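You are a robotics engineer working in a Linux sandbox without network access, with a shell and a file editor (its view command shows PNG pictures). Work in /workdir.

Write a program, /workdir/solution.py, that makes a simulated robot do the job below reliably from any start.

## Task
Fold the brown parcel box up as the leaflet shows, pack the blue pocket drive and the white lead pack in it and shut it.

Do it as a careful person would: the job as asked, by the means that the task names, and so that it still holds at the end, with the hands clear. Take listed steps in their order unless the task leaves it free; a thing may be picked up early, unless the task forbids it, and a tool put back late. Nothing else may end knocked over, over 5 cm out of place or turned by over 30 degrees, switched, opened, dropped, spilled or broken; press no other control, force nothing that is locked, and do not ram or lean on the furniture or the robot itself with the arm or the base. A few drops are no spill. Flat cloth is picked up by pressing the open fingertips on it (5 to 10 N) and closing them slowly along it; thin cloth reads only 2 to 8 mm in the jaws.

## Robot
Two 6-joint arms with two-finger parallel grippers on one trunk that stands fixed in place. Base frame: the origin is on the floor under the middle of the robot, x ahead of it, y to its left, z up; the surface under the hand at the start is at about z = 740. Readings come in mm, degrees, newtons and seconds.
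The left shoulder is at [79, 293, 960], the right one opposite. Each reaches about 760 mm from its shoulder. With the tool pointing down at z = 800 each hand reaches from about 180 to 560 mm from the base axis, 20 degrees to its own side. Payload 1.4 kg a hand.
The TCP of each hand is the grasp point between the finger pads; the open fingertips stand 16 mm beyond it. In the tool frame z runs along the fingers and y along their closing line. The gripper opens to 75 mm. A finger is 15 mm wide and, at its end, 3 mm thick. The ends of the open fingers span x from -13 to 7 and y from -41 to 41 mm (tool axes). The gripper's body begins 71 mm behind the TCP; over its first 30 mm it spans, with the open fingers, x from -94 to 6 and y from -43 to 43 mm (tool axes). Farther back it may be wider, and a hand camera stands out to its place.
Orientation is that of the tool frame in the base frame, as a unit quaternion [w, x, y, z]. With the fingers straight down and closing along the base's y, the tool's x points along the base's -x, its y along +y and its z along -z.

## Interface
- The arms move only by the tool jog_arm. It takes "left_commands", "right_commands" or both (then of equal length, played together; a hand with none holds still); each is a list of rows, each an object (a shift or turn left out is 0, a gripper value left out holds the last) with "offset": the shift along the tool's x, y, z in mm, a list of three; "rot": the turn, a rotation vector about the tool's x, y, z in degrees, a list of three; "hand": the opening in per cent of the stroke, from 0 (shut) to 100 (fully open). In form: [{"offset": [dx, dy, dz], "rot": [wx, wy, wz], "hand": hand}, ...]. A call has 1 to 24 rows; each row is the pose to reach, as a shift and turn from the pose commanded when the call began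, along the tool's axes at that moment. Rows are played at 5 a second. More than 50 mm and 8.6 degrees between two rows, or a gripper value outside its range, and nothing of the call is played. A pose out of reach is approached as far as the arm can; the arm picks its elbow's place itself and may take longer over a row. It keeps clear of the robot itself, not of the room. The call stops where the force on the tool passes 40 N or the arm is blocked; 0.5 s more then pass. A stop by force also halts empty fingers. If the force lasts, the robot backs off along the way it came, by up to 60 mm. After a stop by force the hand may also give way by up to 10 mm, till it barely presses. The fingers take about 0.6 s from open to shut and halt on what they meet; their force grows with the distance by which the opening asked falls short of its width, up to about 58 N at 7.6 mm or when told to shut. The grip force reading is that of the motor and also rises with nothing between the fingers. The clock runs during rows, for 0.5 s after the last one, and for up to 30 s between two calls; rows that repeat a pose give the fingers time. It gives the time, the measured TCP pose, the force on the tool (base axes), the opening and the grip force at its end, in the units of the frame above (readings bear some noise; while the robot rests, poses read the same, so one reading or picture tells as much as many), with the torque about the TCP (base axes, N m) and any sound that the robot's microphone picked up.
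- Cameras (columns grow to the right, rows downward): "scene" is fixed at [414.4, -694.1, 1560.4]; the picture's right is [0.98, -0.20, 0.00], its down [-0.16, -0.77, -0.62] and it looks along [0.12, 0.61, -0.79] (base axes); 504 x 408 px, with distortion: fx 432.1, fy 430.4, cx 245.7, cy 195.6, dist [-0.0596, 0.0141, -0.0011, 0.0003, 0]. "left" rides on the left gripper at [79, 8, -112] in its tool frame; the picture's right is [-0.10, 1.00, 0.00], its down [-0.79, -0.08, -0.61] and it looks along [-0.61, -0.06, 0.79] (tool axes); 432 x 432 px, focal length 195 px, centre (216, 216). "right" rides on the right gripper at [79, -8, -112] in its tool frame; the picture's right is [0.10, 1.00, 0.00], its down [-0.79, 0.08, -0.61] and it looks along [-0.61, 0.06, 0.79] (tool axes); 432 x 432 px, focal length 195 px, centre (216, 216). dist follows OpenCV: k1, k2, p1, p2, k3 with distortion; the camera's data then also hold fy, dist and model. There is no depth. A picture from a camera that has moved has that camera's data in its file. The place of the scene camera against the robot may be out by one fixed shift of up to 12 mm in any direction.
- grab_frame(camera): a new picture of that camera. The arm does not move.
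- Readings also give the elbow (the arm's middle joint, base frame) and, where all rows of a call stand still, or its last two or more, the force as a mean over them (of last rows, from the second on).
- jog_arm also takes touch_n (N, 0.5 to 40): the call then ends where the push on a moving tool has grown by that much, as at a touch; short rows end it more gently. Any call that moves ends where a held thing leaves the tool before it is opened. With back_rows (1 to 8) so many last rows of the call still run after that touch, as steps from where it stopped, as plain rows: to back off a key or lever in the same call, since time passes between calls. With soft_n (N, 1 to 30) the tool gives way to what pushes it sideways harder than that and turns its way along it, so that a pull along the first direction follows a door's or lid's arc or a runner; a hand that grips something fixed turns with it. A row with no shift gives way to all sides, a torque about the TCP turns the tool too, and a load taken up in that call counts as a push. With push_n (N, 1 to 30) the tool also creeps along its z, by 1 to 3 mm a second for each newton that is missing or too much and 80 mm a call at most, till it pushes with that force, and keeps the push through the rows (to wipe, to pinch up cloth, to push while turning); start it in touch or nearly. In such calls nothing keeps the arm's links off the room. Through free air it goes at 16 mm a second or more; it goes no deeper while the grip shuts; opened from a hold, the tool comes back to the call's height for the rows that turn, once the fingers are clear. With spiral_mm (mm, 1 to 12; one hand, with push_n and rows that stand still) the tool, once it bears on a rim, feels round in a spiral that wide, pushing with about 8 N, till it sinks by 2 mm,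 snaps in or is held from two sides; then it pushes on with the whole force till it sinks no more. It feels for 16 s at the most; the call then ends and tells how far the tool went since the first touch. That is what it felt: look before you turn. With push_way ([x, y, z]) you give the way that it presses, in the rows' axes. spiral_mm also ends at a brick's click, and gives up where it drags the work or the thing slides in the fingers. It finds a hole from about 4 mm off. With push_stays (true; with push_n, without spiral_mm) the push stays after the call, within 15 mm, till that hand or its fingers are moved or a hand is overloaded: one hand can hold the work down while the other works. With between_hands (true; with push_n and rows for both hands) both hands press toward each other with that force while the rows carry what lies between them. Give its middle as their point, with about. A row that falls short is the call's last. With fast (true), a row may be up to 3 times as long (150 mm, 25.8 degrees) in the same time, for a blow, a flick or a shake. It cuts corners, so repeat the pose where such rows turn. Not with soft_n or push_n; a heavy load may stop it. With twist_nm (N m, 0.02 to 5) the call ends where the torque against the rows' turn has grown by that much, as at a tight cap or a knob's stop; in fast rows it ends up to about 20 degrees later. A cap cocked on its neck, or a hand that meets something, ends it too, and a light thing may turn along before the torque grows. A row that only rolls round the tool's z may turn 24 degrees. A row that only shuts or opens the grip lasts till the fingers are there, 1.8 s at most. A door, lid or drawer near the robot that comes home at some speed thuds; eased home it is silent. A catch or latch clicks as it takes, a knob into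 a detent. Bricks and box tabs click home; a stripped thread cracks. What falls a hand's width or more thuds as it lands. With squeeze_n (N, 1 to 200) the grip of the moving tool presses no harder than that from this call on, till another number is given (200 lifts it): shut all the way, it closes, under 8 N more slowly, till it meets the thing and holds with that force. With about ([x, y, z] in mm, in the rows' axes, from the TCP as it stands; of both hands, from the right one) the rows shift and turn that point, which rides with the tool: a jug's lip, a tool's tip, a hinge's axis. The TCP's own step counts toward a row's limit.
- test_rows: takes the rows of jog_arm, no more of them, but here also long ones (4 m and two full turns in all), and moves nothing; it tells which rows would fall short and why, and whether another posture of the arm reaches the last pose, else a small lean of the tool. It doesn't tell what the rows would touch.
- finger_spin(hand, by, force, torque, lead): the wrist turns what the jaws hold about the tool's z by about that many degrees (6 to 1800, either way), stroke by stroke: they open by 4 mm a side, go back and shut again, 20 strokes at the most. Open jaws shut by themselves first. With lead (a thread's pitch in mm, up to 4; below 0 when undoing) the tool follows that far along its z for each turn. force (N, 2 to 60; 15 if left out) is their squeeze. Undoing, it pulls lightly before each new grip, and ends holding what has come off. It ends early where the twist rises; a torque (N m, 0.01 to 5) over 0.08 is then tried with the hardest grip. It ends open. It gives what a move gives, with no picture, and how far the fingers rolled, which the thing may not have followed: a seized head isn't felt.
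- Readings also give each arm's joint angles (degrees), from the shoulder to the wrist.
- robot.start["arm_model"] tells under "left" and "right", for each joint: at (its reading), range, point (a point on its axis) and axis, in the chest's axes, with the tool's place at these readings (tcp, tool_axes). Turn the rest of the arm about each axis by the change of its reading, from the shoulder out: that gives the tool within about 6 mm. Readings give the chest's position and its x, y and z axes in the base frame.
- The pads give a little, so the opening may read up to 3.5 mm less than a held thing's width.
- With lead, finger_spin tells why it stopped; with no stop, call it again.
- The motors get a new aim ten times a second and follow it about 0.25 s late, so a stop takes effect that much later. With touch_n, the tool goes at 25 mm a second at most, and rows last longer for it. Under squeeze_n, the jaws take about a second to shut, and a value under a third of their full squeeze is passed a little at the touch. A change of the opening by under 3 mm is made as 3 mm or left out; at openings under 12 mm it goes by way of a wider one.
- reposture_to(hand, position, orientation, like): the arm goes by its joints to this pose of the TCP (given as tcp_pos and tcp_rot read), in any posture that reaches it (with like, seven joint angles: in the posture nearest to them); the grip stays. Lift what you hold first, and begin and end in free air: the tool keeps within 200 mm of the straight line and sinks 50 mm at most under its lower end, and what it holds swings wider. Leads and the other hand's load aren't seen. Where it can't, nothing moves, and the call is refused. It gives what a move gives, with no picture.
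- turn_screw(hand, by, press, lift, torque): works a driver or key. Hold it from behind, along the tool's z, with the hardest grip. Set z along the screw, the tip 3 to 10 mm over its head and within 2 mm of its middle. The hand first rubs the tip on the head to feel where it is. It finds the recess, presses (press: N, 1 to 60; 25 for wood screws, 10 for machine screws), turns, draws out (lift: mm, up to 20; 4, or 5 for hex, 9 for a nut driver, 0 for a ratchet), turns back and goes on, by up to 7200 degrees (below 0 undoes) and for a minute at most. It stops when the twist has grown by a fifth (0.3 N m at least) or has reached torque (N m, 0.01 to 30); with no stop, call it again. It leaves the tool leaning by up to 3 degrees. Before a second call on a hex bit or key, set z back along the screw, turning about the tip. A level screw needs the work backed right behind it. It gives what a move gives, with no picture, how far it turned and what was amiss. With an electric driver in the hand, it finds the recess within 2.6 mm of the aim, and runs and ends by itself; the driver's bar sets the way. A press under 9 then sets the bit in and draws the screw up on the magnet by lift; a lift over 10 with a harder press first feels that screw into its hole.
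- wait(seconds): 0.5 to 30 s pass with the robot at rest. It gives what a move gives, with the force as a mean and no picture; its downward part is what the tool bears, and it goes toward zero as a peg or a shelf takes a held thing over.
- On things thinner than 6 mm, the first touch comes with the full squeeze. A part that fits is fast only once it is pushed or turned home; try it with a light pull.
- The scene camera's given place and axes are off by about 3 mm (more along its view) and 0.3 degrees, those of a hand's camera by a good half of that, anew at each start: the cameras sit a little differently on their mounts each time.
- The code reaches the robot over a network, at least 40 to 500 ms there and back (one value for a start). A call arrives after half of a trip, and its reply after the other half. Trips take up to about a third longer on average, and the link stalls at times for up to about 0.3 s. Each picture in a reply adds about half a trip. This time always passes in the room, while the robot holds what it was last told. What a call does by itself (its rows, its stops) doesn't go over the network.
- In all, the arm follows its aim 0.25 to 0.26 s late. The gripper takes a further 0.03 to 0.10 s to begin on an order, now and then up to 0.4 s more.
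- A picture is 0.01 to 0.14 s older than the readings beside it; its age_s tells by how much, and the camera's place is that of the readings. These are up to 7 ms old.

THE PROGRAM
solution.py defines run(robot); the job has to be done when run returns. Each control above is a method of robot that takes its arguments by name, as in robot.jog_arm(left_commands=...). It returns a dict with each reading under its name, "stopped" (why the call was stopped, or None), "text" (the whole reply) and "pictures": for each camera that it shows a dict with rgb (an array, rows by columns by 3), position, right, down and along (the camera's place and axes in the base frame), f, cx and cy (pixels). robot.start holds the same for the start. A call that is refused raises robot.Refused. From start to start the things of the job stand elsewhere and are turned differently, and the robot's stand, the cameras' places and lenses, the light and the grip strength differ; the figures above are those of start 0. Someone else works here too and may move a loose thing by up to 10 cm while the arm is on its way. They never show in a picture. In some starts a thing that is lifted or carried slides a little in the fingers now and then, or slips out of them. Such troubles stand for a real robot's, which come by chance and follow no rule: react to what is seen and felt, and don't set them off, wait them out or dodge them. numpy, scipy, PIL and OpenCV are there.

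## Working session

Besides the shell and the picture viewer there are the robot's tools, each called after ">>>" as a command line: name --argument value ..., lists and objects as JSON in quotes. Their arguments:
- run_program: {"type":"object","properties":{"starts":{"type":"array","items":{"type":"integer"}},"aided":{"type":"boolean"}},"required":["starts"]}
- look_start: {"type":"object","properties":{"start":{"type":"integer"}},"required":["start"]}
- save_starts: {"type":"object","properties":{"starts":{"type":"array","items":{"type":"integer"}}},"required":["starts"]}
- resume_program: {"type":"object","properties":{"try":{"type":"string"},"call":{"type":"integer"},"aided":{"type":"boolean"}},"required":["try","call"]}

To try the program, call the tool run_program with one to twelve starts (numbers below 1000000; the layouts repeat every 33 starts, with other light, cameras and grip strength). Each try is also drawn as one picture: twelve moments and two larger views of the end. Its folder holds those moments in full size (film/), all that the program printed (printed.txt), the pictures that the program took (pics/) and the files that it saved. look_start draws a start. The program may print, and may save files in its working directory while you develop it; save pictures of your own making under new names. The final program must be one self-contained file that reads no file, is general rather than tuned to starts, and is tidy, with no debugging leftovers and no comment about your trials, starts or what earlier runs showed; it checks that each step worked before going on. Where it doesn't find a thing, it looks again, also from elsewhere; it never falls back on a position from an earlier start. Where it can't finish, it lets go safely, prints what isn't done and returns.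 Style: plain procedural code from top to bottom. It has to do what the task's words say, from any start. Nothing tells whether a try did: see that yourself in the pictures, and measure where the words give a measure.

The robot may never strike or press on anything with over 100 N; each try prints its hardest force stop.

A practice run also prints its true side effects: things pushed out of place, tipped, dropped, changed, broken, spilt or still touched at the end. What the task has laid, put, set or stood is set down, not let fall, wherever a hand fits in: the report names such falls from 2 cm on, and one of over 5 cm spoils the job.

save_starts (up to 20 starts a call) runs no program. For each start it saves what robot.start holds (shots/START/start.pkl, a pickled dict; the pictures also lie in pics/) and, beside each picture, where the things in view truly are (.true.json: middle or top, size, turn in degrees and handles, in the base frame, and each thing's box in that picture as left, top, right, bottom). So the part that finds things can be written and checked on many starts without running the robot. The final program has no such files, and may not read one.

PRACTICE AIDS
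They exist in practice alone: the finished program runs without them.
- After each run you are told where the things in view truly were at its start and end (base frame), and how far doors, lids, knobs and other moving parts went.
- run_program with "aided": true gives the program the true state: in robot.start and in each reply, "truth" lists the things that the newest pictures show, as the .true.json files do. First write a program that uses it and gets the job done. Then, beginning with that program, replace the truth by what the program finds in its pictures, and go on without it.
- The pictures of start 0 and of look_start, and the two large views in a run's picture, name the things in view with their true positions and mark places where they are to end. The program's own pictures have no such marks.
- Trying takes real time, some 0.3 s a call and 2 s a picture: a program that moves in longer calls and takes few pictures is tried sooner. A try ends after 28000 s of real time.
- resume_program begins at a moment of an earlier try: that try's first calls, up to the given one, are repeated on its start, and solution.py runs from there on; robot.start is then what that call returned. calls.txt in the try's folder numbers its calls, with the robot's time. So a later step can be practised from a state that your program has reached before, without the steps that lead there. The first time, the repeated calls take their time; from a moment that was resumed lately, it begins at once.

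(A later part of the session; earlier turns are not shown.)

```bash
cd /workdir && wc -l f/*.py && cat f/a_geometry.py f/b_things.py
```

```text
  228 f/a_geometry.py
  104 f/b_things.py
  198 f/c_vision.py
  168 f/d_motion.py
  220 f/e_look.py
  167 f/f_place.py
  504 f/g_fold.py
  189 f/h_items.py
   84 f/x_dev.py
   12 f/x_e1.py
   25 f/x_e2.py
    3 f/x_e3.py
    8 f/x_e4.py
   27 f/x_e5.py
    8 f/x_e6.py
   19 f/x_e7.py
   69 f/z_run.py
 2033 total
"""Folds a parcel box from its flat blank, packs the drive and the lead pack in it and shuts it."""
import re
from contextlib import suppress

import cv2
import numpy as np
from scipy.optimize import least_squares
from scipy.spatial.transform import Rotation

X, Y, Z = np.eye(3)
NONE = np.zeros(3)
HANDS = ('left', 'right')
SIDE = {'left': 1.0, 'right': -1.0}
TABLE = 740.0
TIP = 16.0
OPEN = 75.0

# What is known during a run: the robot, its last reply, the commanded poses, the fitted arms, the things.
S = {}


class Failed(Exception):
    """A step that did not work."""


# ---------------------------------------------------------------- geometry

def sin(degrees):
    return np.sin(np.radians(degrees))


def cos(degrees):
    return np.cos(np.radians(degrees))


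def bearing(y, x):
    return np.degrees(np.arctan2(y, x))


def wrapped(degrees):
    return (degrees + 180) % 360 - 180


def dot(a, b):
    return (a * b).sum(-1)


def unit(v):
    return np.asarray(v, float) / (np.linalg.norm(v, axis=-1, keepdims=True) + 1e-12)


def turn(axis, degrees=1.0):
    return cv2.Rodrigues(np.radians(degrees) * np.asarray(axis, float))[0]


def turn_vector(R):
    return np.degrees(Rotation.from_matrix(R).as_rotvec())


def frame(p=NONE, R=np.eye(3)):
    T = np.eye(4)
    T[:3, :3], T[:3, 3] = R, p
    return T


def inv(T):
    return frame(-T[:3, :3].T @ T[:3, 3], T[:3, :3].T)


def at(T, points):
    return np.asarray(points, float) @ T[:3, :3].T + T[:3, 3]


def spread_over(frames, points):
    return points @ frames[:, :3, :3].transpose(0, 2, 1) + frames[:, None, :3, 3]


def blend(A, B, t):
    R = A[:3, :3] @ turn(turn_vector(A[:3, :3].T @ B[:3, :3]), t)
    return frame(A[:3, 3] + t * (B[:3, 3] - A[:3, 3]), R)


def apart(A, B):
    return np.linalg.norm(A[:3, 3] - B[:3, 3]), np.linalg.norm(turn_vector(A[:3, :3].T @ B[:3, :3]))


def on_table(places, flip=1.0):
    """Frames on the table for places (x, y, heading); a flip of -1 mirrors the frame's x."""
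    x, y, heading = np.moveaxis(np.asarray(places, float), -1, 0)
    T = np.tile(np.eye(4), x.shape + (1, 1))
    T[..., 0, 0], T[..., 1, 0] = flip * cos(heading), flip * sin(heading)
    T[..., 0, 1], T[..., 1, 1] = -sin(heading), cos(heading)
    T[..., 0, 3], T[..., 1, 3], T[..., 2, 3] = x, y, TABLE
    return T


def lattice(*ranges):
    return np.stack(np.meshgrid(*ranges, indexing='ij'), -1).reshape(-1, len(ranges)).astype(float)


def around(reach, step):
    return np.arange(-int(reach / step), int(reach / step) + 1) * float(step)


def tool_axes(camera_side, lean=0.0):
    """Axes of a tool that points down, its camera to that side and its top leaning the same way."""
    x = unit(camera_side)
    return turn(np.cross(Z, x), lean) @ np.column_stack([x, np.cross(-Z, x), -Z])


def touch(point, R, gap=0.0, push=NONE, way=X, across=-3.0, jaws=None):
    """A waypoint: of jaws open by gap, the fingertip that lies that way is at the point and pushes so there."""
    point = np.asarray(point, float)
    pose = frame(point - R @ (across, np.sign(R[:, 1] @ way) * gap / 2, TIP), R)
    return dict(pose=pose, jaws=gap if jaws is None else jaws, push=np.asarray(push, float), point=point)


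def moved(T, waypoint):
    """The waypoint carried along by T; a mirroring T swaps the fingers."""
    pose = T @ waypoint['pose'] @ np.diag([1, np.sign(np.linalg.det(T)), 1, 1])
    return dict(waypoint, pose=pose, push=T[:3, :3] @ waypoint['push'], point=at(T, waypoint['point']))


def beside(waypoint, shift, jaws=None):
    """The waypoint shifted, with no push."""
    return dict(moved(frame(shift), waypoint), push=NONE, jaws=waypoint['jaws'] if jaws is None else jaws)


# ---------------------------------------------------------------- the arms

UPPER, FORE, WRIST, FORE_BEND = 264.0, 252.2, 74.0, 103.77
WRIST_IN_TOOL = np.array([-44.0, 0.0, -166.3])
LOW = np.array([-140.0, -88.0, 16.0, -88.0, -88.0, -118.0])
HIGH = np.array([140.0, 118.0, 175.0, 88.0, 88.0, 118.0])
LONGEST, STAND = 514.0, 162.0
TOOL_CORNERS = np.array([(105, 0, -112), (-94, 45, -85), (-94, -45, -85), (0, 70, -60), (0, -70, -60)])

# What is fitted for each arm: joint offsets, shift and tilt of its mount, turn and shift of its camera.
ARM_MEAN = np.array([0, 0.5, 0, 0, 0, 0] + [0, 0, -2] + [0, -1.0] + [0, 0, 0] + [0, 0, 0], float)
ARM_SPREAD = np.array([1.5, 1, 1, 3, 3, 3] + [10, 6, 4] + [0.3, 0.4] + [0.2] * 3 + [1.5] * 3, float)

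# Degrees for each N m: what a joint bends unread, and what its motor yields; then its play in degrees.
SAG = np.array([0.03, 0.03, 0.06, 0.2, 0.38, 0.12])
GIVE = np.array([0.22, 0.19, 0.28, 4.4, 4.8, 4.6])
PLAY = np.array([0.0, 0.0, 0.0, 0.1, 0.12, 0.2])


def arm_base(hand):
    return np.array([60.0, 300.0 * SIDE[hand], 960.0])


def chain(hand, q):
    """Points and axes of the six joints, and the tool's pose."""
    out, across, _ = turn(Z, q[0]).T
    rise = np.array([90 - q[1], FORE_BEND - q[1] - q[2], 90 - q[1] - q[2] - q[3]])
    links = np.outer(cos(rise), out) + np.outer(sin(rise), Z)
    shoulder = arm_base(hand) + 20 * out
    elbow = shoulder + UPPER * links[0]
    knuckle = elbow + FORE * links[1]
    wrist = knuckle + WRIST * links[2]
    hinge = sin(rise[2]) * out - cos(rise[2]) * Z
    R = np.column_stack([hinge, across, links[2]]) @ turn(X, q[4]) @ turn(Z, q[5])
    points = np.array([arm_base(hand), shoulder, elbow, knuckle, wrist, wrist])
    return points, np.array([Z, across, across, across, hinge, R[:, 2]]), frame(wrist - R @ WRIST_IN_TOOL, R)


def joints_for(hand, T):
    """Joint angles for tool poses, and by how many mm the arm could stretch farther."""
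    R = T[..., :3, :3]
    wrist = R @ WRIST_IN_TOOL + T[..., :3, 3] - arm_base(hand)
    out = unit(wrist * (1, 1, 0))
    across = np.cross(Z, out)
    lean = np.clip(dot(R[..., 2], across), -0.9999, 0.9999)
    link = unit(R[..., 2] - lean[..., None] * across)
    hinge = np.cross(across, link)
    knuckle = wrist - WRIST * link
    r, h = dot(knuckle, out) - 20, knuckle[..., 2]
    d = np.clip(np.hypot(r, h), 20, UPPER + FORE - 0.01)
    q1 = 90 - bearing(h, r) - np.degrees(np.arccos((UPPER**2 + d**2 - FORE**2) / (2 * UPPER * d)))
    q2 = np.degrees(np.arccos((d**2 - UPPER**2 - FORE**2) / (2 * UPPER * FORE))) + FORE_BEND - 90
    pitch = wrapped(bearing(link[..., 2], dot(link, out)) + 90) - 90
    q = np.stack([bearing(out[..., 1], out[..., 0]), q1, q2, 90 - q1 - q2 - pitch, -np.degrees(np.arcsin(lean)),
                  bearing(-dot(R[..., 1], hinge), dot(R[..., 0], hinge))], -1)
    return q, LONGEST - np.hypot(r, h)


def joint_errors(hand, q, fit):
    """True minus read joint angles: offsets, and sag and play under the arm's weight."""
    points, axes, T = chain(hand, q)
    centres = np.array([points[0], (points[1] + points[2]) / 2, (points[2] + points[3]) / 2,
                        (points[3] + points[4]) / 2, at(T, (-44, 0, -150)), at(T, (-35, 0, -85))])
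    weights = np.triu(np.tile([0.0, 14.7, 9.8, 4.9, 3.9, 6.9], (6, 1)))
    lever = (weights @ centres - weights.sum(1)[:, None] * points) / 1000
    torque = lever[:, 0] * axes[:, 1] - lever[:, 1] * axes[:, 0]
    return fit[:6] + SAG * torque + PLAY * np.tanh(torque / 0.05)


def mount(hand, fit):
    return frame(arm_base(hand) + fit[6:9], turn((*fit[9:11], 0))) @ frame(-arm_base(hand))


def true_pose(hand, read, fit):
    q = joints_for(hand, read)[0]
    return mount(hand, fit) @ chain(hand, q + joint_errors(hand, q, fit))[2]


def command_for(hand, waypoint):
    """The pose to command so that the soft arm truly stands at the waypoint and pushes as it says."""
    fit = S['fit'][hand]
    back = inv(mount(hand, fit))
    q = joints_for(hand, back @ waypoint['pose'])[0]
    points, axes, _ = chain(hand, q)
    torque = dot(np.cross(at(back, waypoint['point']) - points, waypoint['push']), axes) / 1000
    return chain(hand, np.clip(q - joint_errors(hand, q, fit) + GIVE * torque, LOW, HIGH))[2]


def reach_margin(hand, T):
    """How far true tool poses are from the arm's limits and the robot's stand, in degrees or steps of 3 mm."""
    fit = S['fit'][hand]
    q, stretch = joints_for(hand, inv(mount(hand, fit)) @ T)
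    q = q - fit[:6]
    nearest = (T[..., 0, :3] @ TOOL_CORNERS.T).min(-1) + T[..., 0, 3]
    return np.minimum(np.minimum(q - LOW, HIGH - q).min(-1), np.minimum(stretch, nearest - STAND) / 3)


def read_pose(reply, hand):
    w, x, y, z = reply[hand + '_tcp_rot']
    return frame(reply[hand + '_tcp_pos'], Rotation.from_quat([x, y, z, w]).as_matrix())
# ---------------------------------------------------------------- the things

# The blank in its own frame: x across, y from the front wall to the lid, z up from the table.
CARD, HALF_X, HALF_Y, WALL, EAR_Y = 3.0, 84.0, 81.6, 49.0, 78.3
STRIP, INNER, LID, FLAP, WING_X, WING = 6.7, 46.7, 152.9, 40.0, 79.4, 40.6
MARK = {1: '+', -1: '-'}


def both_halves(half):
    return half + [(-x, y) for x, y in half[::-1]]


def blank_panels():
    """name: (parent, point on the crease, crease axis, outline), parents first."""
    panels = {
        'base': (None, None, None, both_halves([(84, -81.6), (84, 81.6)])),
        'front': ('base', (0, -81.6), -X, both_halves([(84, -130.6), (84, -81.6)])),
        'top': ('front', (0, -130.6), -X, both_halves([(81, -137.3), (81, -130.6)])),
        'inner': ('top', (0, -137.3), -X, both_halves([(28.3, -184), (31.3, -187), (60.8, -187), (63.8, -184),
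                                                       (78.1, -184), (81, -137.3)])),
        'back': ('base', (0, 81.6), X, both_halves([(84, 81.6), (84, 130.6)])),
        'lid': ('back', (0, 130.6), X, both_halves([(79.4, 130.6), (79.4, 283.5)])),
        'flap': ('lid', (0, 283.5), X, both_halves([(75, 283.5), (62, 323.5)])),
    }
    for s, mark in MARK.items():
        shapes = {
            'side': ('base', (84, 0), -s * Y, [(84, -78.3), (133, -78.3), (133, 78.3), (84, 78.3)]),
            'front ear': ('side' + mark, (0, -78.3), -X, [(87.4, -137.8), (120.5, -137.8), (131.1, -119.8),
                                                          (131.1, -78.3), (87.4, -78.3)]),
            'back ear': ('side' + mark, (0, 78.3), X, [(87.4, 78.3), (131.1, 78.3), (131.1, 115.3), (120.8, 134.5),
                                                       (87.4, 134.5)]),
            'wing': ('lid', (79.4, 0), -s * Y, [(79.4, 137), (92, 141.6), (103.3, 152.7), (120, 179.5), (120, 261),
                                                (79.4, 277)]),
        }
        for name, (parent, point, axis, outline) in shapes.items():
            panels[name + mark] = (parent, (s * point[0], point[1]), axis, [(s * x, y) for x, y in outline[::s]])
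    return panels


def new_thing(name, colour, thick, panels, holes=()):
    """A thing made of flat panels, with points along their edges and a chart of them at 2 pixels a mm."""
    owner, points, normals = [], [], []
    chart = np.full((1400, 1400), 255, np.uint8)
    outlines = [(k, k, panel[3]) for k, panel in enumerate(panels.values())] + [(0, 255, hole) for hole in holes]
    for k, ink, outline in outlines:
        corners = np.array([(x, y, 0.0) for x, y in outline])
        cv2.fillPoly(chart, [np.round(corners[:, :2] * 2 + 700).astype(np.int32)], ink)
        for a, b in zip(corners, np.roll(corners, -1, 0)):
            n = int(np.linalg.norm(b - a) / 4 + 0.3)
            owner += [k] * n
            points += [a + (b - a) * (i + 0.5) / n for i in range(n)]
            normals += [np.cross(unit(b - a), Z)] * n
    return dict(name=name, colour=colour, thick=thick, panels=panels, chart=chart, owner=np.array(owner),
                points=np.array(points), normals=np.array(normals), place=None, flip=1.0, floor=0.0,
                angles={part: 0.0 for part in list(panels)[1:]})


def new_box():
    slots = [[(s * x, y) for x, y in [(28.4, -78.2), (28.4, -72.5), (63.6, -72.5), (63.6, -78.2)][::s]] for s in MARK]
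    return new_thing('box', 'card', CARD, blank_panels(), slots)


def new_item(name, colour, length, width, height):
    outline = both_halves([(width / 2, -length / 2), (width / 2, length / 2)])
    return dict(new_thing(name, colour, height, {'body': (None, None, None, outline)}), half=np.array([width, length]) / 2)


def pose_of(thing):
    return on_table(thing['place'], thing['flip'])


def panel_frames(thing, angles):
    """The frames of the panels' mid-planes in the thing's frame, for crease angles in degrees (0 is flat)."""
    frames = {}
    for name, (parent, point, axis, _) in thing['panels'].items():
        if parent is None:
            frames[name] = frame(Z * (thing['floor'] + thing['thick'] / 2))
        else:
            R, p = turn(axis, angles[name]), np.array([*point, 0.0])
            frames[name] = frames[parent] @ frame(p - R @ p, R)
    return np.array(list(frames.values()))


def placed(frames, owner, points):
    return dot(frames[owner, :3, :3], points[:, None]) + frames[owner, :3, 3]


def points_of(thing):
    """Points all over the thing as it is folded now, in its own frame."""
    points = placed(panel_frames(thing, thing['angles']), thing['owner'], thing['points'])
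    return np.vstack([points[::5]] + [points[thing['owner'] == k].mean(0) for k in range(len(thing['panels']))])


def cast(thing, frames, eye, rays, panels):
    """Depth and number of the first face of these panels that each ray meets; -1 where it meets none."""
    depth, face = np.full(len(rays), np.inf), np.full(len(rays), -1)
    for k in panels:
        start, way = at(inv(frames[k]), eye), rays @ frames[k, :3, :3]
        for level in (-thing['thick'] / 2, thing['thick'] / 2):
            t = (level - start[2]) / (way[:, 2] + 1e-9)
            cell = np.clip((start[:2] + t[:, None] * way[:, :2]) * 2 + 700.5, 0, 1399).astype(int)
            met = (t > 0) & (t < depth) & (thing['chart'][cell[:, 1], cell[:, 0]] == k)
            depth[met], face[met] = t[met], k
    return depth, face
```

```bash
cd /workdir && cat f/g_fold.py
```

```text
# ---------------------------------------------------------------- folding

# Creases that one hand folds alone: a point on it, the bearing of its panel, the panel's length, where to look from.
CREASES = {'side+': ((HALF_X, 0), 0, WALL, 70), 'side-': ((-HALF_X, 0), 180, WALL, 70),
           'wing+': ((WING_X, 220), 0, WING, 260), 'wing-': ((-WING_X, 220), 180, WING, 260),
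           'flap': ((0, 283.5), 90, FLAP, 280)}
TUCK = 118.0


def crease_stroke(name, camera_side, press=20.0):
    """One fingertip pins the card inside the crease; the other takes the panel's edge and rolls it over that tip.

    Folded card springs back by half, so a stroke begins where the last one left the panel, and the last one
    presses the panel nearly flat. Gives the way down, the pinned part and the rest."""
    point, heading, length, _ = CREASES[name]
    K, angle, most = frame((*point, 0), turn(Z, heading)), max(S['box']['angles'][name], 0), 38.0
    inset = 10 if angle < 4 else min(66 - length * cos(angle), length + 7)
    tilt, span, rim = -3, inset + length * cos(angle), length * sin(angle)

    def axes(roll):
        return turn(Y, -roll) @ tool_axes(camera_side * Y)

    def pin(roll, gap, force, lift=0.0, jaws=None, inward=0.0, lead=0.0):
        return moved(K, touch((-inset - inward, 0, CARD + lift), axes(roll), gap, (lead, 0, -force), -X, jaws=jaws))

    def gap_at(roll, overlap=rim - span * sin(tilt)):
        """The opening at which the panel's edge lies that far up the outer finger."""
        return min(inset * cos(roll) + np.sqrt(max(length**2 - (overlap + inset * sin(roll))**2, 0)), OPEN)

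    def flatten(fold, force):
        s = inset * sin(most)
        along, up = s * cos(fold) + 1.5 * sin(fold), s * sin(fold) - 1.5 * cos(fold) + 1.5
        gap, slant = np.hypot(inset + along, up - CARD), 0.6 * (180 - fold)
        roll = min(most, bearing(up - CARD - 2, inset + along))
        return moved(K, touch((along, 0, up), axes(roll), gap, (-force * sin(slant), 0, -force * cos(slant))))

    down = [pin(tilt, min(span + 11, OPEN), force, lift, inward=3) for lift, force in
            ((55 + rim, 0), (15 + rim, 0), (17, 0), (4, 0), (-1, 0), (0, 0.4 * press), (0, 0.8 * press))]
    rolls, pinned, flat = np.linspace(tilt, most, 9), down[-1:] * 2, []
    if angle < 55:
        gap = gap_at(most)
        pinned += [pin(tilt, span, press, jaws=span - 13)] * 4
        pinned += [pin(a, gap_at(a), press, jaws=gap_at(a) - 13) for a in rolls[1:]]
        if angle > 27:
            gaps = np.linspace(gap, inset * cos(most), 5)[1:]
            pinned += [pin(most, gap, press, jaws=max(gap - 13, gaps[-1] - 4), lead=-3) for gap in gaps]
            gap = gaps[-1]
    else:
        gap, folds = inset * cos(most) + 1.5, np.linspace(134, 166 if length == WALL else 175, 7)
        gaps = np.linspace(OPEN, gap, 11)
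        rolls = np.interp(-gaps, [-gap_at(a, 12) for a in rolls], rolls)
        pinned += [pin(a, OPEN, press, lead=-a / 16) for a in np.linspace(tilt, rolls[0], 6)[1:-1]]
        pinned += [pin(a, g, press - 3, lead=-a / 10) for a, g in zip(rolls, gaps)]
        flat = [flatten(fold, length / 3) for fold in folds] + [flatten(folds[-1], length / 3)] * 4
        flat += [flatten(fold, length / 3 * (fold - 110) / 66) for fold in folds[-2::-1]] + [pin(most, gap, press / 2)]
    out = [pin(most - 20 * t, gap + t * (OPEN - gap), press * (0.9 - 0.8 * t), lead=2) for t in np.arange(1, 7) / 6]
    out += [pin(most - back, OPEN, 0, lift) for lift, back in ((4, 20), (25, 26), (55, 32), (90, 36))]
    return down, pinned + pinned[-1:], flat + out


def bear_down(hand, waypoint):
    """Goes lower or higher till the hand presses down as hard as the waypoint says; gives how much lower."""
    sink = 0.0
    for _ in range(3):
        missing = -waypoint['push'][2] - S['reply'][hand + '_contact_force'][2]
        if abs(missing) < 3.5:
            break
        sink += np.clip(missing / 4, -3, 3)
        follow({hand: [moved(frame(-sink * Z), waypoint)]})
    return sink


def fold_alone(name, enough, tries):
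    """Folds a side, a wing or the flap till it stays at that angle."""
    box, behind = S['box'], -1 if name[-1] == '-' else 1
    ways = [(hand, side * behind * outward(hand)[1]) for hand in (S['back hand'], S['front hand']) for side in MARK]
    if name[:4] != 'side':
        ways = ways[:2]
    used, stops, strokes = [ways[0][0], (box['angles'][name] - 5, box['angles'][name] + 5)], S['stops'], []

    def done():
        hand, limits = used
        park(other(hand))
        creases = {name: limits}
        if name[:4] == 'side' and limits[1] > 90:
            creases.update({ear + name[4]: (-35, 8) for ear in ('front ear', 'back ear')})
        look_at_box({hand: CREASES[name][3] * outward(hand)[1]}, creases)
        return box['angles'][name] >= enough - np.clip(sum(angle > 70 for angle in strokes) - 2, 0, 4)

    def act():
        hand, side = ways[ready_for([{hand: sum(crease_stroke(name, side), [])} for hand, side in ways], 5)]
        before = box['angles'][name]
        press = max((20 if before < 55 else 15) - 2 * (S['stops'] - stops), 11)
        down, pinned, out = crease_stroke(name, side, press)
        used[:] = hand, (max(before - 8, -2), min(before + 55, 102))
        park(other(hand))
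        go_to(hand, down[0])
        follow({hand: down}, 25)
        lower = frame(-Z * bear_down(hand, down[-1]))
        follow({hand: [moved(lower, point) for point in pinned]}, squeeze_n=14)
        follow({hand: [moved(lower, point) for point in out]})
        strokes.append(before)
        box['angles'][name] = np.interp(before, (0, 25, 54, 55, 90), (12, 48, 72, 84, 92))

    until(f'Folding the {name}', done, act, tries)


def hand_axes(hand, lean, roll=0.0):
    return turn(Y, roll) @ tool_axes(outward(hand), lean)


def hold_path(hand, y, force):
    """Closed fingers come down on the base and pin it."""
    return [touch((0, y, CARD + z), hand_axes(hand, 33), push=-f * Z, across=4)
            for z, f in ((90, 0), (50, 0), (15, 0), (4, 0), (0, 0), (0, force / 2), (0, force))]


def hold(hand, path):
    go_to(hand, path[0])
    follow({hand: path}, 20)


def let_go(hand, path):
    follow({hand: path[-3::-1]})


def ear_job(end, s):
    """One hand clamps the side wall; the other swings its ear round and squeezes it back against that wall."""
    worker = S['front hand'] if end < 0 else S['back hand']
    holder, name, tilt = other(worker), ('front ear' if end < 0 else 'back ear') + MARK[s], 85.5
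    up, R = np.array([s * cos(tilt), 0, sin(tilt)]), hand_axes(holder, 38, s * (90 - tilt))
    grip = np.array([s * HALF_X, 63 if end < 0 else -38, CARD / 2]) + 26 * up
    clamp = [touch(grip + z * up, R, jaws=jaws, push=-force * Z)
             for z, jaws, force in ((70, 37, 0), (30, 37, 0), (0, 37, 0), (0, 0, 0), (0, 0, 6), (0, 0, 12))]
    R = hand_axes(worker, 25) if s > 0 else hand_axes(worker, 27, 12)
    hinge = np.array([s * (HALF_X + 45 * cos(tilt)), end * EAR_Y, 28])

    def swing(angle, effort=1.0):
        along, off = np.array([-s * sin(angle), end * cos(angle), 0]), np.array([s * cos(angle), end * sin(angle), 0])
        point = hinge + np.interp(angle, (100, 140), (35, 25)) * along + (1.5 + 13 * max(cos(angle), 0) + 12 * abs(sin(angle))) * off
        gap = s * (hinge - point)[0] + 1.5
        if angle < 140:
            gap = np.clip(gap + np.interp(angle, (110, 140), (20, 0)), 20, OPEN)
        return touch(point, R, gap, -effort * np.interp(angle, (0, 90, 130, 145), (0, 2, 2.4, 0)) * off, -s * X)

    start = min(S['box']['angles'][name], 60)
    first = swing(start - 18, 0)
    sweep = [beside(first, 50 * Z), beside(first, 20 * Z), first] + [swing(a) for a in np.arange(start, 100, 11)]
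    squeeze = [swing(a) for a in np.linspace(105, 168, 9)] + [dict(swing(168), jaws=jaws) for jaws in (11, 11, 8, 8)]
    back = [swing(a, 0) for a in np.linspace(168, 70, 7)[1:]]
    return name, holder, worker, clamp, sweep, squeeze, back + [beside(back[-1], 50 * Z)]


def ear_needs(end, s):
    _, holder, worker, clamp, sweep, squeeze, back = ear_job(end, s)
    return {holder: clamp, worker: sweep + squeeze + back}


def look_with_both(creases=None, front=-130, back=130):
    look_at_box({S['front hand']: front, S['back hand']: back}, creases)


def fold_ear(end, s):
    box, name = S['box'], ear_job(end, s)[0]
    limits, strokes = [box['angles'][name] - 12, box['angles'][name] + 12], []

    def done():
        side = box['angles']['side' + MARK[s]]
        look_with_both({name: limits, 'side' + MARK[s]: (side - 6, side + 6)})
        return box['angles'][name] >= (83 if len(strokes) < 3 else 78)

    def act():
        if box['angles']['side' + MARK[s]] < 72 and box['angles']['front ear' + MARK[s]] < 30:
            return fold_alone('side' + MARK[s], 81.5, 14)
        ready_for([ear_needs(end, s)])
        _, holder, worker, clamp, sweep, squeeze, back = ear_job(end, s)
        limits[:] = min(box['angles'][name], 40) - 15, 110
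        make_room(worker)
        go_to(holder, clamp[0])
        follow({holder: clamp[:3]}, 30)
        follow({holder: clamp[3:4] * 4 + clamp[4:]}, squeeze_n=200)
        go_to(worker, sweep[0])
        follow({worker: sweep})
        follow({worker: squeeze}, squeeze_n=25)
        follow({worker: back})
        box['angles'][name] = 88.0
        strokes.append(name)
        follow({holder: [clamp[3], beside(clamp[3], NONE, 20), clamp[2], clamp[2], clamp[0]]})

    until(f'Folding the {name}', done, act, 5)


def make_room(hand):
    """Keeps the hand on its own side of the box, so that the other one can come in."""
    if at(inv(pose_of(S['box'])), hand_now(hand)['point']) @ outward(hand) < 115:
        park(hand)


def across_axes(lean):
    """The jaws close along the box's y, the camera faces the robot, and the top leans to the box's front."""
    return turn(X, lean) @ tool_axes(X)


def across_touch(point, lean, gap=0.0, push=NONE, way=Y, jaws=None):
    return touch(point, across_axes(lean), gap, push, way, -2, jaws)


def frontward(angle):
    return np.array([0, -cos(angle), sin(angle)])


def on_front(wall, top, inner, s):
    """The point s mm down the outside of the inner wall, for these angles of the front's three creases."""
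    angle = wall + top + inner
    return (np.array([-10, -HALF_Y, CARD / 2]) + WALL * frontward(wall) + STRIP * frontward(wall + top)
            + s * frontward(angle) + CARD / 2 * frontward(angle - 90))


def front_angles():
    return np.array([max(S['box']['angles'][name], 0) for name in ('front', 'top', 'inner')])


def front_lift():
    """A finger feels along the table for the front's far edge and lifts it by friction. Gives these three parts."""
    rest = front_angles()
    edge = on_front(*rest, INNER)
    overlap = min(edge[2], 12)

    def at_edge(point, inward=0.0, down=0.0):
        return across_touch(point - overlap * Z, 8, 50, (0, inward, -down), -Y)

    way = [at_edge(edge - 8 * Y + z * Z) for z in (60, 20, 5)]
    feel = [at_edge(edge - 8 * Y, 0, 4)] * 5 + [at_edge(edge, force, 4) for force in (0, 3, 6, 8, 8, 8, 6)]
    lift = [at_edge(on_front(*rest + (a, *[np.interp(a, (0, 15, 60), (0, 7, 13))] * 2), INNER), 5.5 - a / 35)
            for a in (*np.linspace(-0.6, 2, 10), 3, 5, 8, 13, *np.linspace(20, 68 - rest[0], 6))]
    return way, feel, lift + [beside(lift[-1], (0, -y, z)) for y, z in ((5, -2), (30, -8), (50, 10))]


def front_roll(lever=21):
    """Brings the front wall up and the inner wall over the ears, and squeezes the two nearly together.

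    The finger squeezes lever mm down the inner wall: near the crease it folds the strip, farther on the wall itself."""
    rest = front_angles()

    def rolling(*angles, inward=0.0, down=0.0):
        point, edge = on_front(*angles, 21), on_front(*angles, INNER)
        point = edge - 26 * Z if edge[1] < point[1] else point
        return across_touch(np.maximum(point - 2 * sin(sum(angles)) * Y, (0, -200, 21)), 25, 38, (0, inward, -down))

    def raising(wall, gap):
        point = np.array([-10, -HALF_Y, CARD / 2]) + 35 * frontward(wall) + CARD / 2 * frontward(wall - 90)
        return across_touch(point, 52, gap, np.interp(wall, (50, 88), (0, 4)) * frontward(wall + 90), -Y)

    def squeezing(inner, s, lean):
        point = on_front(86, 92, inner, s)
        return across_touch(point, lean, (point[1] + 85.3) / cos(lean), 250 / s * cos(178 + inner) * Z)

    if rest[1] + rest[2] < 42:
        first = rolling(*rest)
        stages = [(*rest, 0, 0), (*np.maximum(rest, (88, 6, 5)), 4, 0), (*np.maximum(rest, (91, 14, 9)), 7, 1),
                  (*np.maximum(rest, (91, 38, 12)), 5, 7), (90, 62, 14, 3, 10), (81, 78, 15, -2, 9), (87, 90, 18, 1, 10)]
        over = [beside(first, (0, -15, z)) for z in (70, 30, 0)] + [first]
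        for a, b, n in zip(stages, stages[1:], (10, 5, 5, 5, 5, 5)):
            over += [rolling(*row[:3], inward=row[3], down=row[4]) for row in np.linspace(a, b, n + 1)[1:]]
    else:
        first = raising(rest[0] - 14, OPEN)
        over = [beside(first, d * frontward(38)) for d in (90, 40, 0)]
        over += [raising(wall, OPEN) for wall in np.linspace(rest[0] - 8, 88, 8)] + [raising(88, gap) for gap in (60, 48, 40)]
    return over, [squeezing(*row) for row in np.linspace((28, lever, 22), (74, max(lever - 4, 26), 0), 10)]


def on_walls(gap, z, down=0.0, lean=0.0, jaws=None):
    """The jaws stand astride the double front wall, one finger on its outside."""
    return across_touch((-10, -83.1, z), lean, gap, -down * Z, -Y, jaws)


def front_tabs():
    """The jaws slide down and shut the double wall over its slots. Gives these two parts and the way out."""
    lower = [on_walls(*row) for row in ((19, 24, 4), (22, 17, 6), (26, 10, 6), (28, 7, 4), (28, 10, -1))]
    close = [on_walls(gap, 11) for gap in (24, 20, 16)] + [on_walls(9.7, 11, jaws=7.5)] * 6
    out = [on_walls(gap, 10, 0, lean) for gap, lean in np.linspace((13, 0), (OPEN, 42), 9)]
    return lower, close, out + [beside(out[-1], (0, -y, z)) for y, z in ((15, 8), (45, 35), (70, 80))]


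def tab_press():
    """While the front hand keeps the double wall shut, the back hand pushes its top down. Gives the way there too."""
    def on_top(y, z, down=0.0):
        return touch((64, y, z), across_axes(-56) @ turn(Y, -10), push=-down * Z)

    shares = (0, 0.3, 0.6, 0.8, 1, 1, 1, 1, 1, 0.6, 0.2, 0)
    return ([on_top(y, z) for y, z in ((20, 120), (-45, 85), (-80, 66), (-80, 59))],
            {S['back hand']: [on_top(-80, 55, 27 * share) for share in shares],
             S['front hand']: [on_walls(9.7, 11, 26 * share, jaws=7.5) for share in shares]})


def front_press():
    """Both fingertips lie across the double wall and push its top down till its tabs are home."""
    hand, steps = S['front hand'], ((90, 0), (58, 0), (54, 0), (52, 8), (52, 16), (52, 24))
    paths = [[touch((0, -75, z), tool_axes(side * Y), push=-down * Z, jaws=50) for z, down in steps] for side in MARK]
    path = paths[ready_for([{hand: path} for path in paths])]
    park(other(hand))
    rise(hand, free_height())
    go_to(hand, path[0])
    follow({hand: path}, 20)
    follow({hand: [moved(frame(-Z * bear_down(hand, path[-1])), path[-1])] * 4 + path[-2::-1]}, 20)


def front_needs():
    path = sum(front_lift() + front_roll() + front_tabs(), [])
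    way, press = tab_press()
    return {S['back hand']: hold_path(S['back hand'], 45, 18) + way + press[S['back hand']], S['front hand']: path}


def fold_front():
    box, front, back = S['box'], S['front hand'], S['back hand']
    pin, limits, presses, stops = hold_path(back, 45, 18), {'front': (-2, 55)}, [], []

    def pin_base():
        ready_for([front_needs()])
        make_room(front)
        hold(back, pin)

    def raised():
        look_with_both(limits, -160)
        return box['angles']['front'] > 25

    def lift():
        pin_base()
        way, feel, up = front_lift()
        go_to(front, way[0])
        follow({front: way}, 25, 0)
        follow({front: feel}, **({'push_n': 4} if box['angles']['front'] < 5 else {}))
        follow({front: up})
        limits.update(top=(-3, 30))
        let_go(back, pin)

    def locked():
        look_with_both(limits)
        return box['angles']['front'] > 82 and len(presses) >= (1 if S['clicks'] >= 2 else 3)

    def lock():
        if box['angles']['front'] > 82:
            presses.append(front)
            return front_press()
        pin_base()
        stops.append(S['stops'])
        (over, squeeze), (lower, close, out) = front_roll(34 if stops[-1] > stops[-2] else 21), front_tabs()
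        way, press = tab_press()
        go_to(front, over[0])
        box['angles'].update(front=48.0, top=45.0, inner=50.0)
        limits.update(front=(-2, 96), top=(0, 100), inner=(0, 110))
        follow({front: over})
        follow({front: squeeze + lower}, squeeze_n=200)
        follow({front: close})
        let_go(back, pin)
        go_to(back, way[0])
        follow({back: way}, 25)
        follow(press)
        follow({back: way[::-1]}, 25)
        follow({front: out})
        if S['clicks']:
            box['angles'].update(front=90.0, top=88.0, inner=92.0)
            limits.clear()

    until('Lifting the front', raised, lift, 6)
    stops.append(S['stops'])
    until('Locking the front wall', locked, lock, 7)


def backward(angle):
    return np.array([0, cos(angle), sin(angle)])


def on_lid(wall, lid, s, off=0.0):
    """The point s mm along the lid and off mm outside it."""
    return np.array([0, HALF_Y, CARD / 2]) + WALL * backward(wall) + s * backward(wall + lid) + off * backward(wall + lid - 90)


def back_swing():
    """The flap is pinched, and back wall and lid swing up by it as one. Gives the way in, the swing and the way out."""
    angles = S['box']['angles']
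    start = max(angles['back'], 0)

    def on_flap(wall, jaws=0.0, s=19):
        lid = min(0.25 * (wall - start) + angles['lid'], 10)
        angle = wall + lid + np.interp(wall, (start, start + 30, 84), (angles['flap'], 45, 25))
        push = (0.8 * backward(wall + lid + 90) + 2 * backward(wall + lid)) * min((wall - start) / 15, 1) * (jaws == 0)
        R = across_axes(angle - 90) @ turn(Y, -25)
        return touch(on_lid(wall, lid, LID) + s * backward(angle), R, push=push, across=-2, jaws=jaws)

    swing = [on_flap(start)] * 4 + [on_flap(a) for a in np.linspace(start + 3, 84, 16)] + [on_flap(84)] * 2
    swing += [on_flap(a) for a in np.linspace(84, 36, 8)[1:]]
    return ([on_flap(start, 30, s) for s in (90, 45, 19)], swing,
            [on_flap(36, jaws, s) for jaws, s in ((15, 19), (40, 19), (40, 19), (40, 70))])


def back_needs():
    return {S['front hand']: hold_path(S['front hand'], -30, 15), S['back hand']: sum(back_swing(), [])}


def raise_back():
    box, front, back = S['box'], S['front hand'], S['back hand']
    pin, limits = hold_path(front, -30, 15), {'flap': (30, 90)}

    def done():
        look_with_both(limits, back=260)
        return box['angles']['back'] > 22

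    def act():
        ready_for([back_needs()])
        way_in, swing, way_out = back_swing()
        limits.update(back=(-2, 50), lid=(-12, 40))
        limits['flap'] = limits.pop('flap')
        make_room(back)
        hold(front, pin)
        go_to(back, way_in[0])
        follow({back: way_in}, 25)
        follow({back: swing + way_out}, squeeze_n=200)
        box['angles'].update(back=31.0, lid=0.0, flap=50.0)
        let_go(front, pin)

    until('Raising the back wall', done, act, 3)


def lid_push(angle, effort=1.0, off=0.0):
    """The back hand's waypoint for the lid at that angle to the table; late on, its other finger backs the wall."""
    angles = S['box']['angles']
    start = min(angles['back'] + angles['lid'], 60)
    wall = np.interp(angle, (start, 102), (min(angles['back'], start), 90.5))
    point = on_lid(wall, angle - wall, np.interp(angle, (70, 105, 135), (125, 78, 66)),
                   1.5 + off + np.interp(angle, (30, 70), (18, 0)))
    push = effort * np.interp(angle, (start, start + 20, 100, 110), (0, 0.7, 1, 2.5)) * backward(angle + 90)
    lean = np.interp(angle, (120, 152, 168, 180), (-50, -35, -25, -22.5))
    R = across_axes(lean) @ turn(Y, np.interp(angle, (70, 120), (-15, 0)))
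    return touch(point, R, np.interp(angle, (100, 125), (0, OPEN)), push, -Y, -2)


def lid_rising():
    """The back hand's waypoints that bring the back wall upright and the lid well over the box."""
    wall, lid = S['box']['angles']['back'], S['box']['angles']['lid']
    if lid < 18:
        first = lid_push(min(wall + lid, 60), 0, 8)
        return ([beside(first, (0, y, z)) for y, z in ((100, 90), (70, 10), (35, 5), (0, 0))]
                + [lid_push(a) for a in np.linspace(min(wall + lid, 60), 150, 36)[1:]])
    rows = [(wall, lid, 9, off, -50, 0, 0) for off in (60, 25, 8)]
    rows += list(np.linspace((wall, lid, 9, 1.5, -50, 0, 0), (90.5, 52, 9, 1.5, -50, 0, 2.5), 12))
    rows += list(np.linspace(rows[-1], (90.5, 52, 66, 1.5, -40, OPEN, 2.5), 7))
    path = [across_touch(on_lid(a, b, s, off), lean, gap, force * backward(a + b + 80), -Y) for a, b, s, off, lean, gap, force in rows]
    return [beside(path[0], (0, 40, 70))] + path + [lid_push(a) for a in np.linspace(143, 150, 5)]


def lid_moves():
    """The stages of shutting the lid, each as hand: waypoints."""
    front, back, rest = S['front hand'], S['back hand'], min(S['box']['angles']['flap'], 75)

    def on_strip(z, force=0.0, y=-74, gap=15):
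        return across_touch((0, y, z), 52, gap, (0, 0.25 * force, -force))

    def on_flap(lid, flap, off=0.0):
        point = on_lid(90.5, lid - 90.5, LID) + np.interp(lid, (160, 169), (28, 24)) * backward(lid + flap)
        push = np.clip(0.08 * (flap - rest), 0, 5) * backward(lid + flap + 90)
        return across_touch(point + (3.5 + off) * backward(lid + flap - 90), 52, push=push)

    together, last = np.linspace(152, 169, 9), lid_push(180, 0)
    return [{front: [on_strip(100), on_strip(65), on_strip(56), on_strip(52, 6), on_strip(52, 12), on_strip(52, 18)]},
            {back: lid_rising()},
            {front: [on_strip(52), on_strip(60, 0, -82), on_strip(75, 0, -115, 0), on_strip(125, 0, -125, 0), on_flap(150, rest, 12)]
             + [on_flap(150, a) for a in np.linspace(rest, TUCK, 11)] + [on_flap(150, TUCK)]},
            {front: [on_flap(a, TUCK) for a in together] + [on_flap(169, TUCK)], back: [lid_push(a) for a in together]},
            {front: [on_strip(z, 0, y, 0) for y, z in ((-80, 62), (-120, 80), (-150, 100))]},
            {back: [lid_push(a) for a in (171, 173, 175, 177, 178, 179, 179, 179)] + [last]
             + [beside(last, (0, y, z)) for y, z in ((4, 3), (9, 15), (15, 30), (40, 90), (110, 100))]}]


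def lid_needs():
    return {hand: sum((stage.get(hand, []) for stage in lid_moves()), []) for hand in HANDS}


def shut_lid():
    box = S['box']
    limits = {name: (box['angles'][name] - 18, box['angles'][name] + 8) for name in ('back', 'lid')}

    def done():
        if 'flap' in limits:
            views = [view_of_box(S['front hand'], -160), view_of_box(S['back hand'], 240)]
            box['angles'].update(back=88.0, lid=91.0, flap=89.0)
            if follow_box(views, {'lid': (70, 95)}, 32) and box['angles']['lid'] > 85:
                return True
            box['angles'].update(back=52.0, lid=40.0, flap=45.0)
        look_with_both(limits, -160, 260)
        return False

    def act():
        ready_for([lid_needs()])
        stages = lid_moves()
        make_room(S['back hand'])
        limits.update(back=(20, 96), lid=(0, 85), flap=(25, 80))
        for k, stage in enumerate(stages):
            for hand, path in stage.items() if k < 2 else ():
                go_to(hand, path[0])
            follow(stage)
        box['angles'].update(back=88.0, lid=91.0, flap=89.0)

    until('Shutting the lid', done, act, 4)
```

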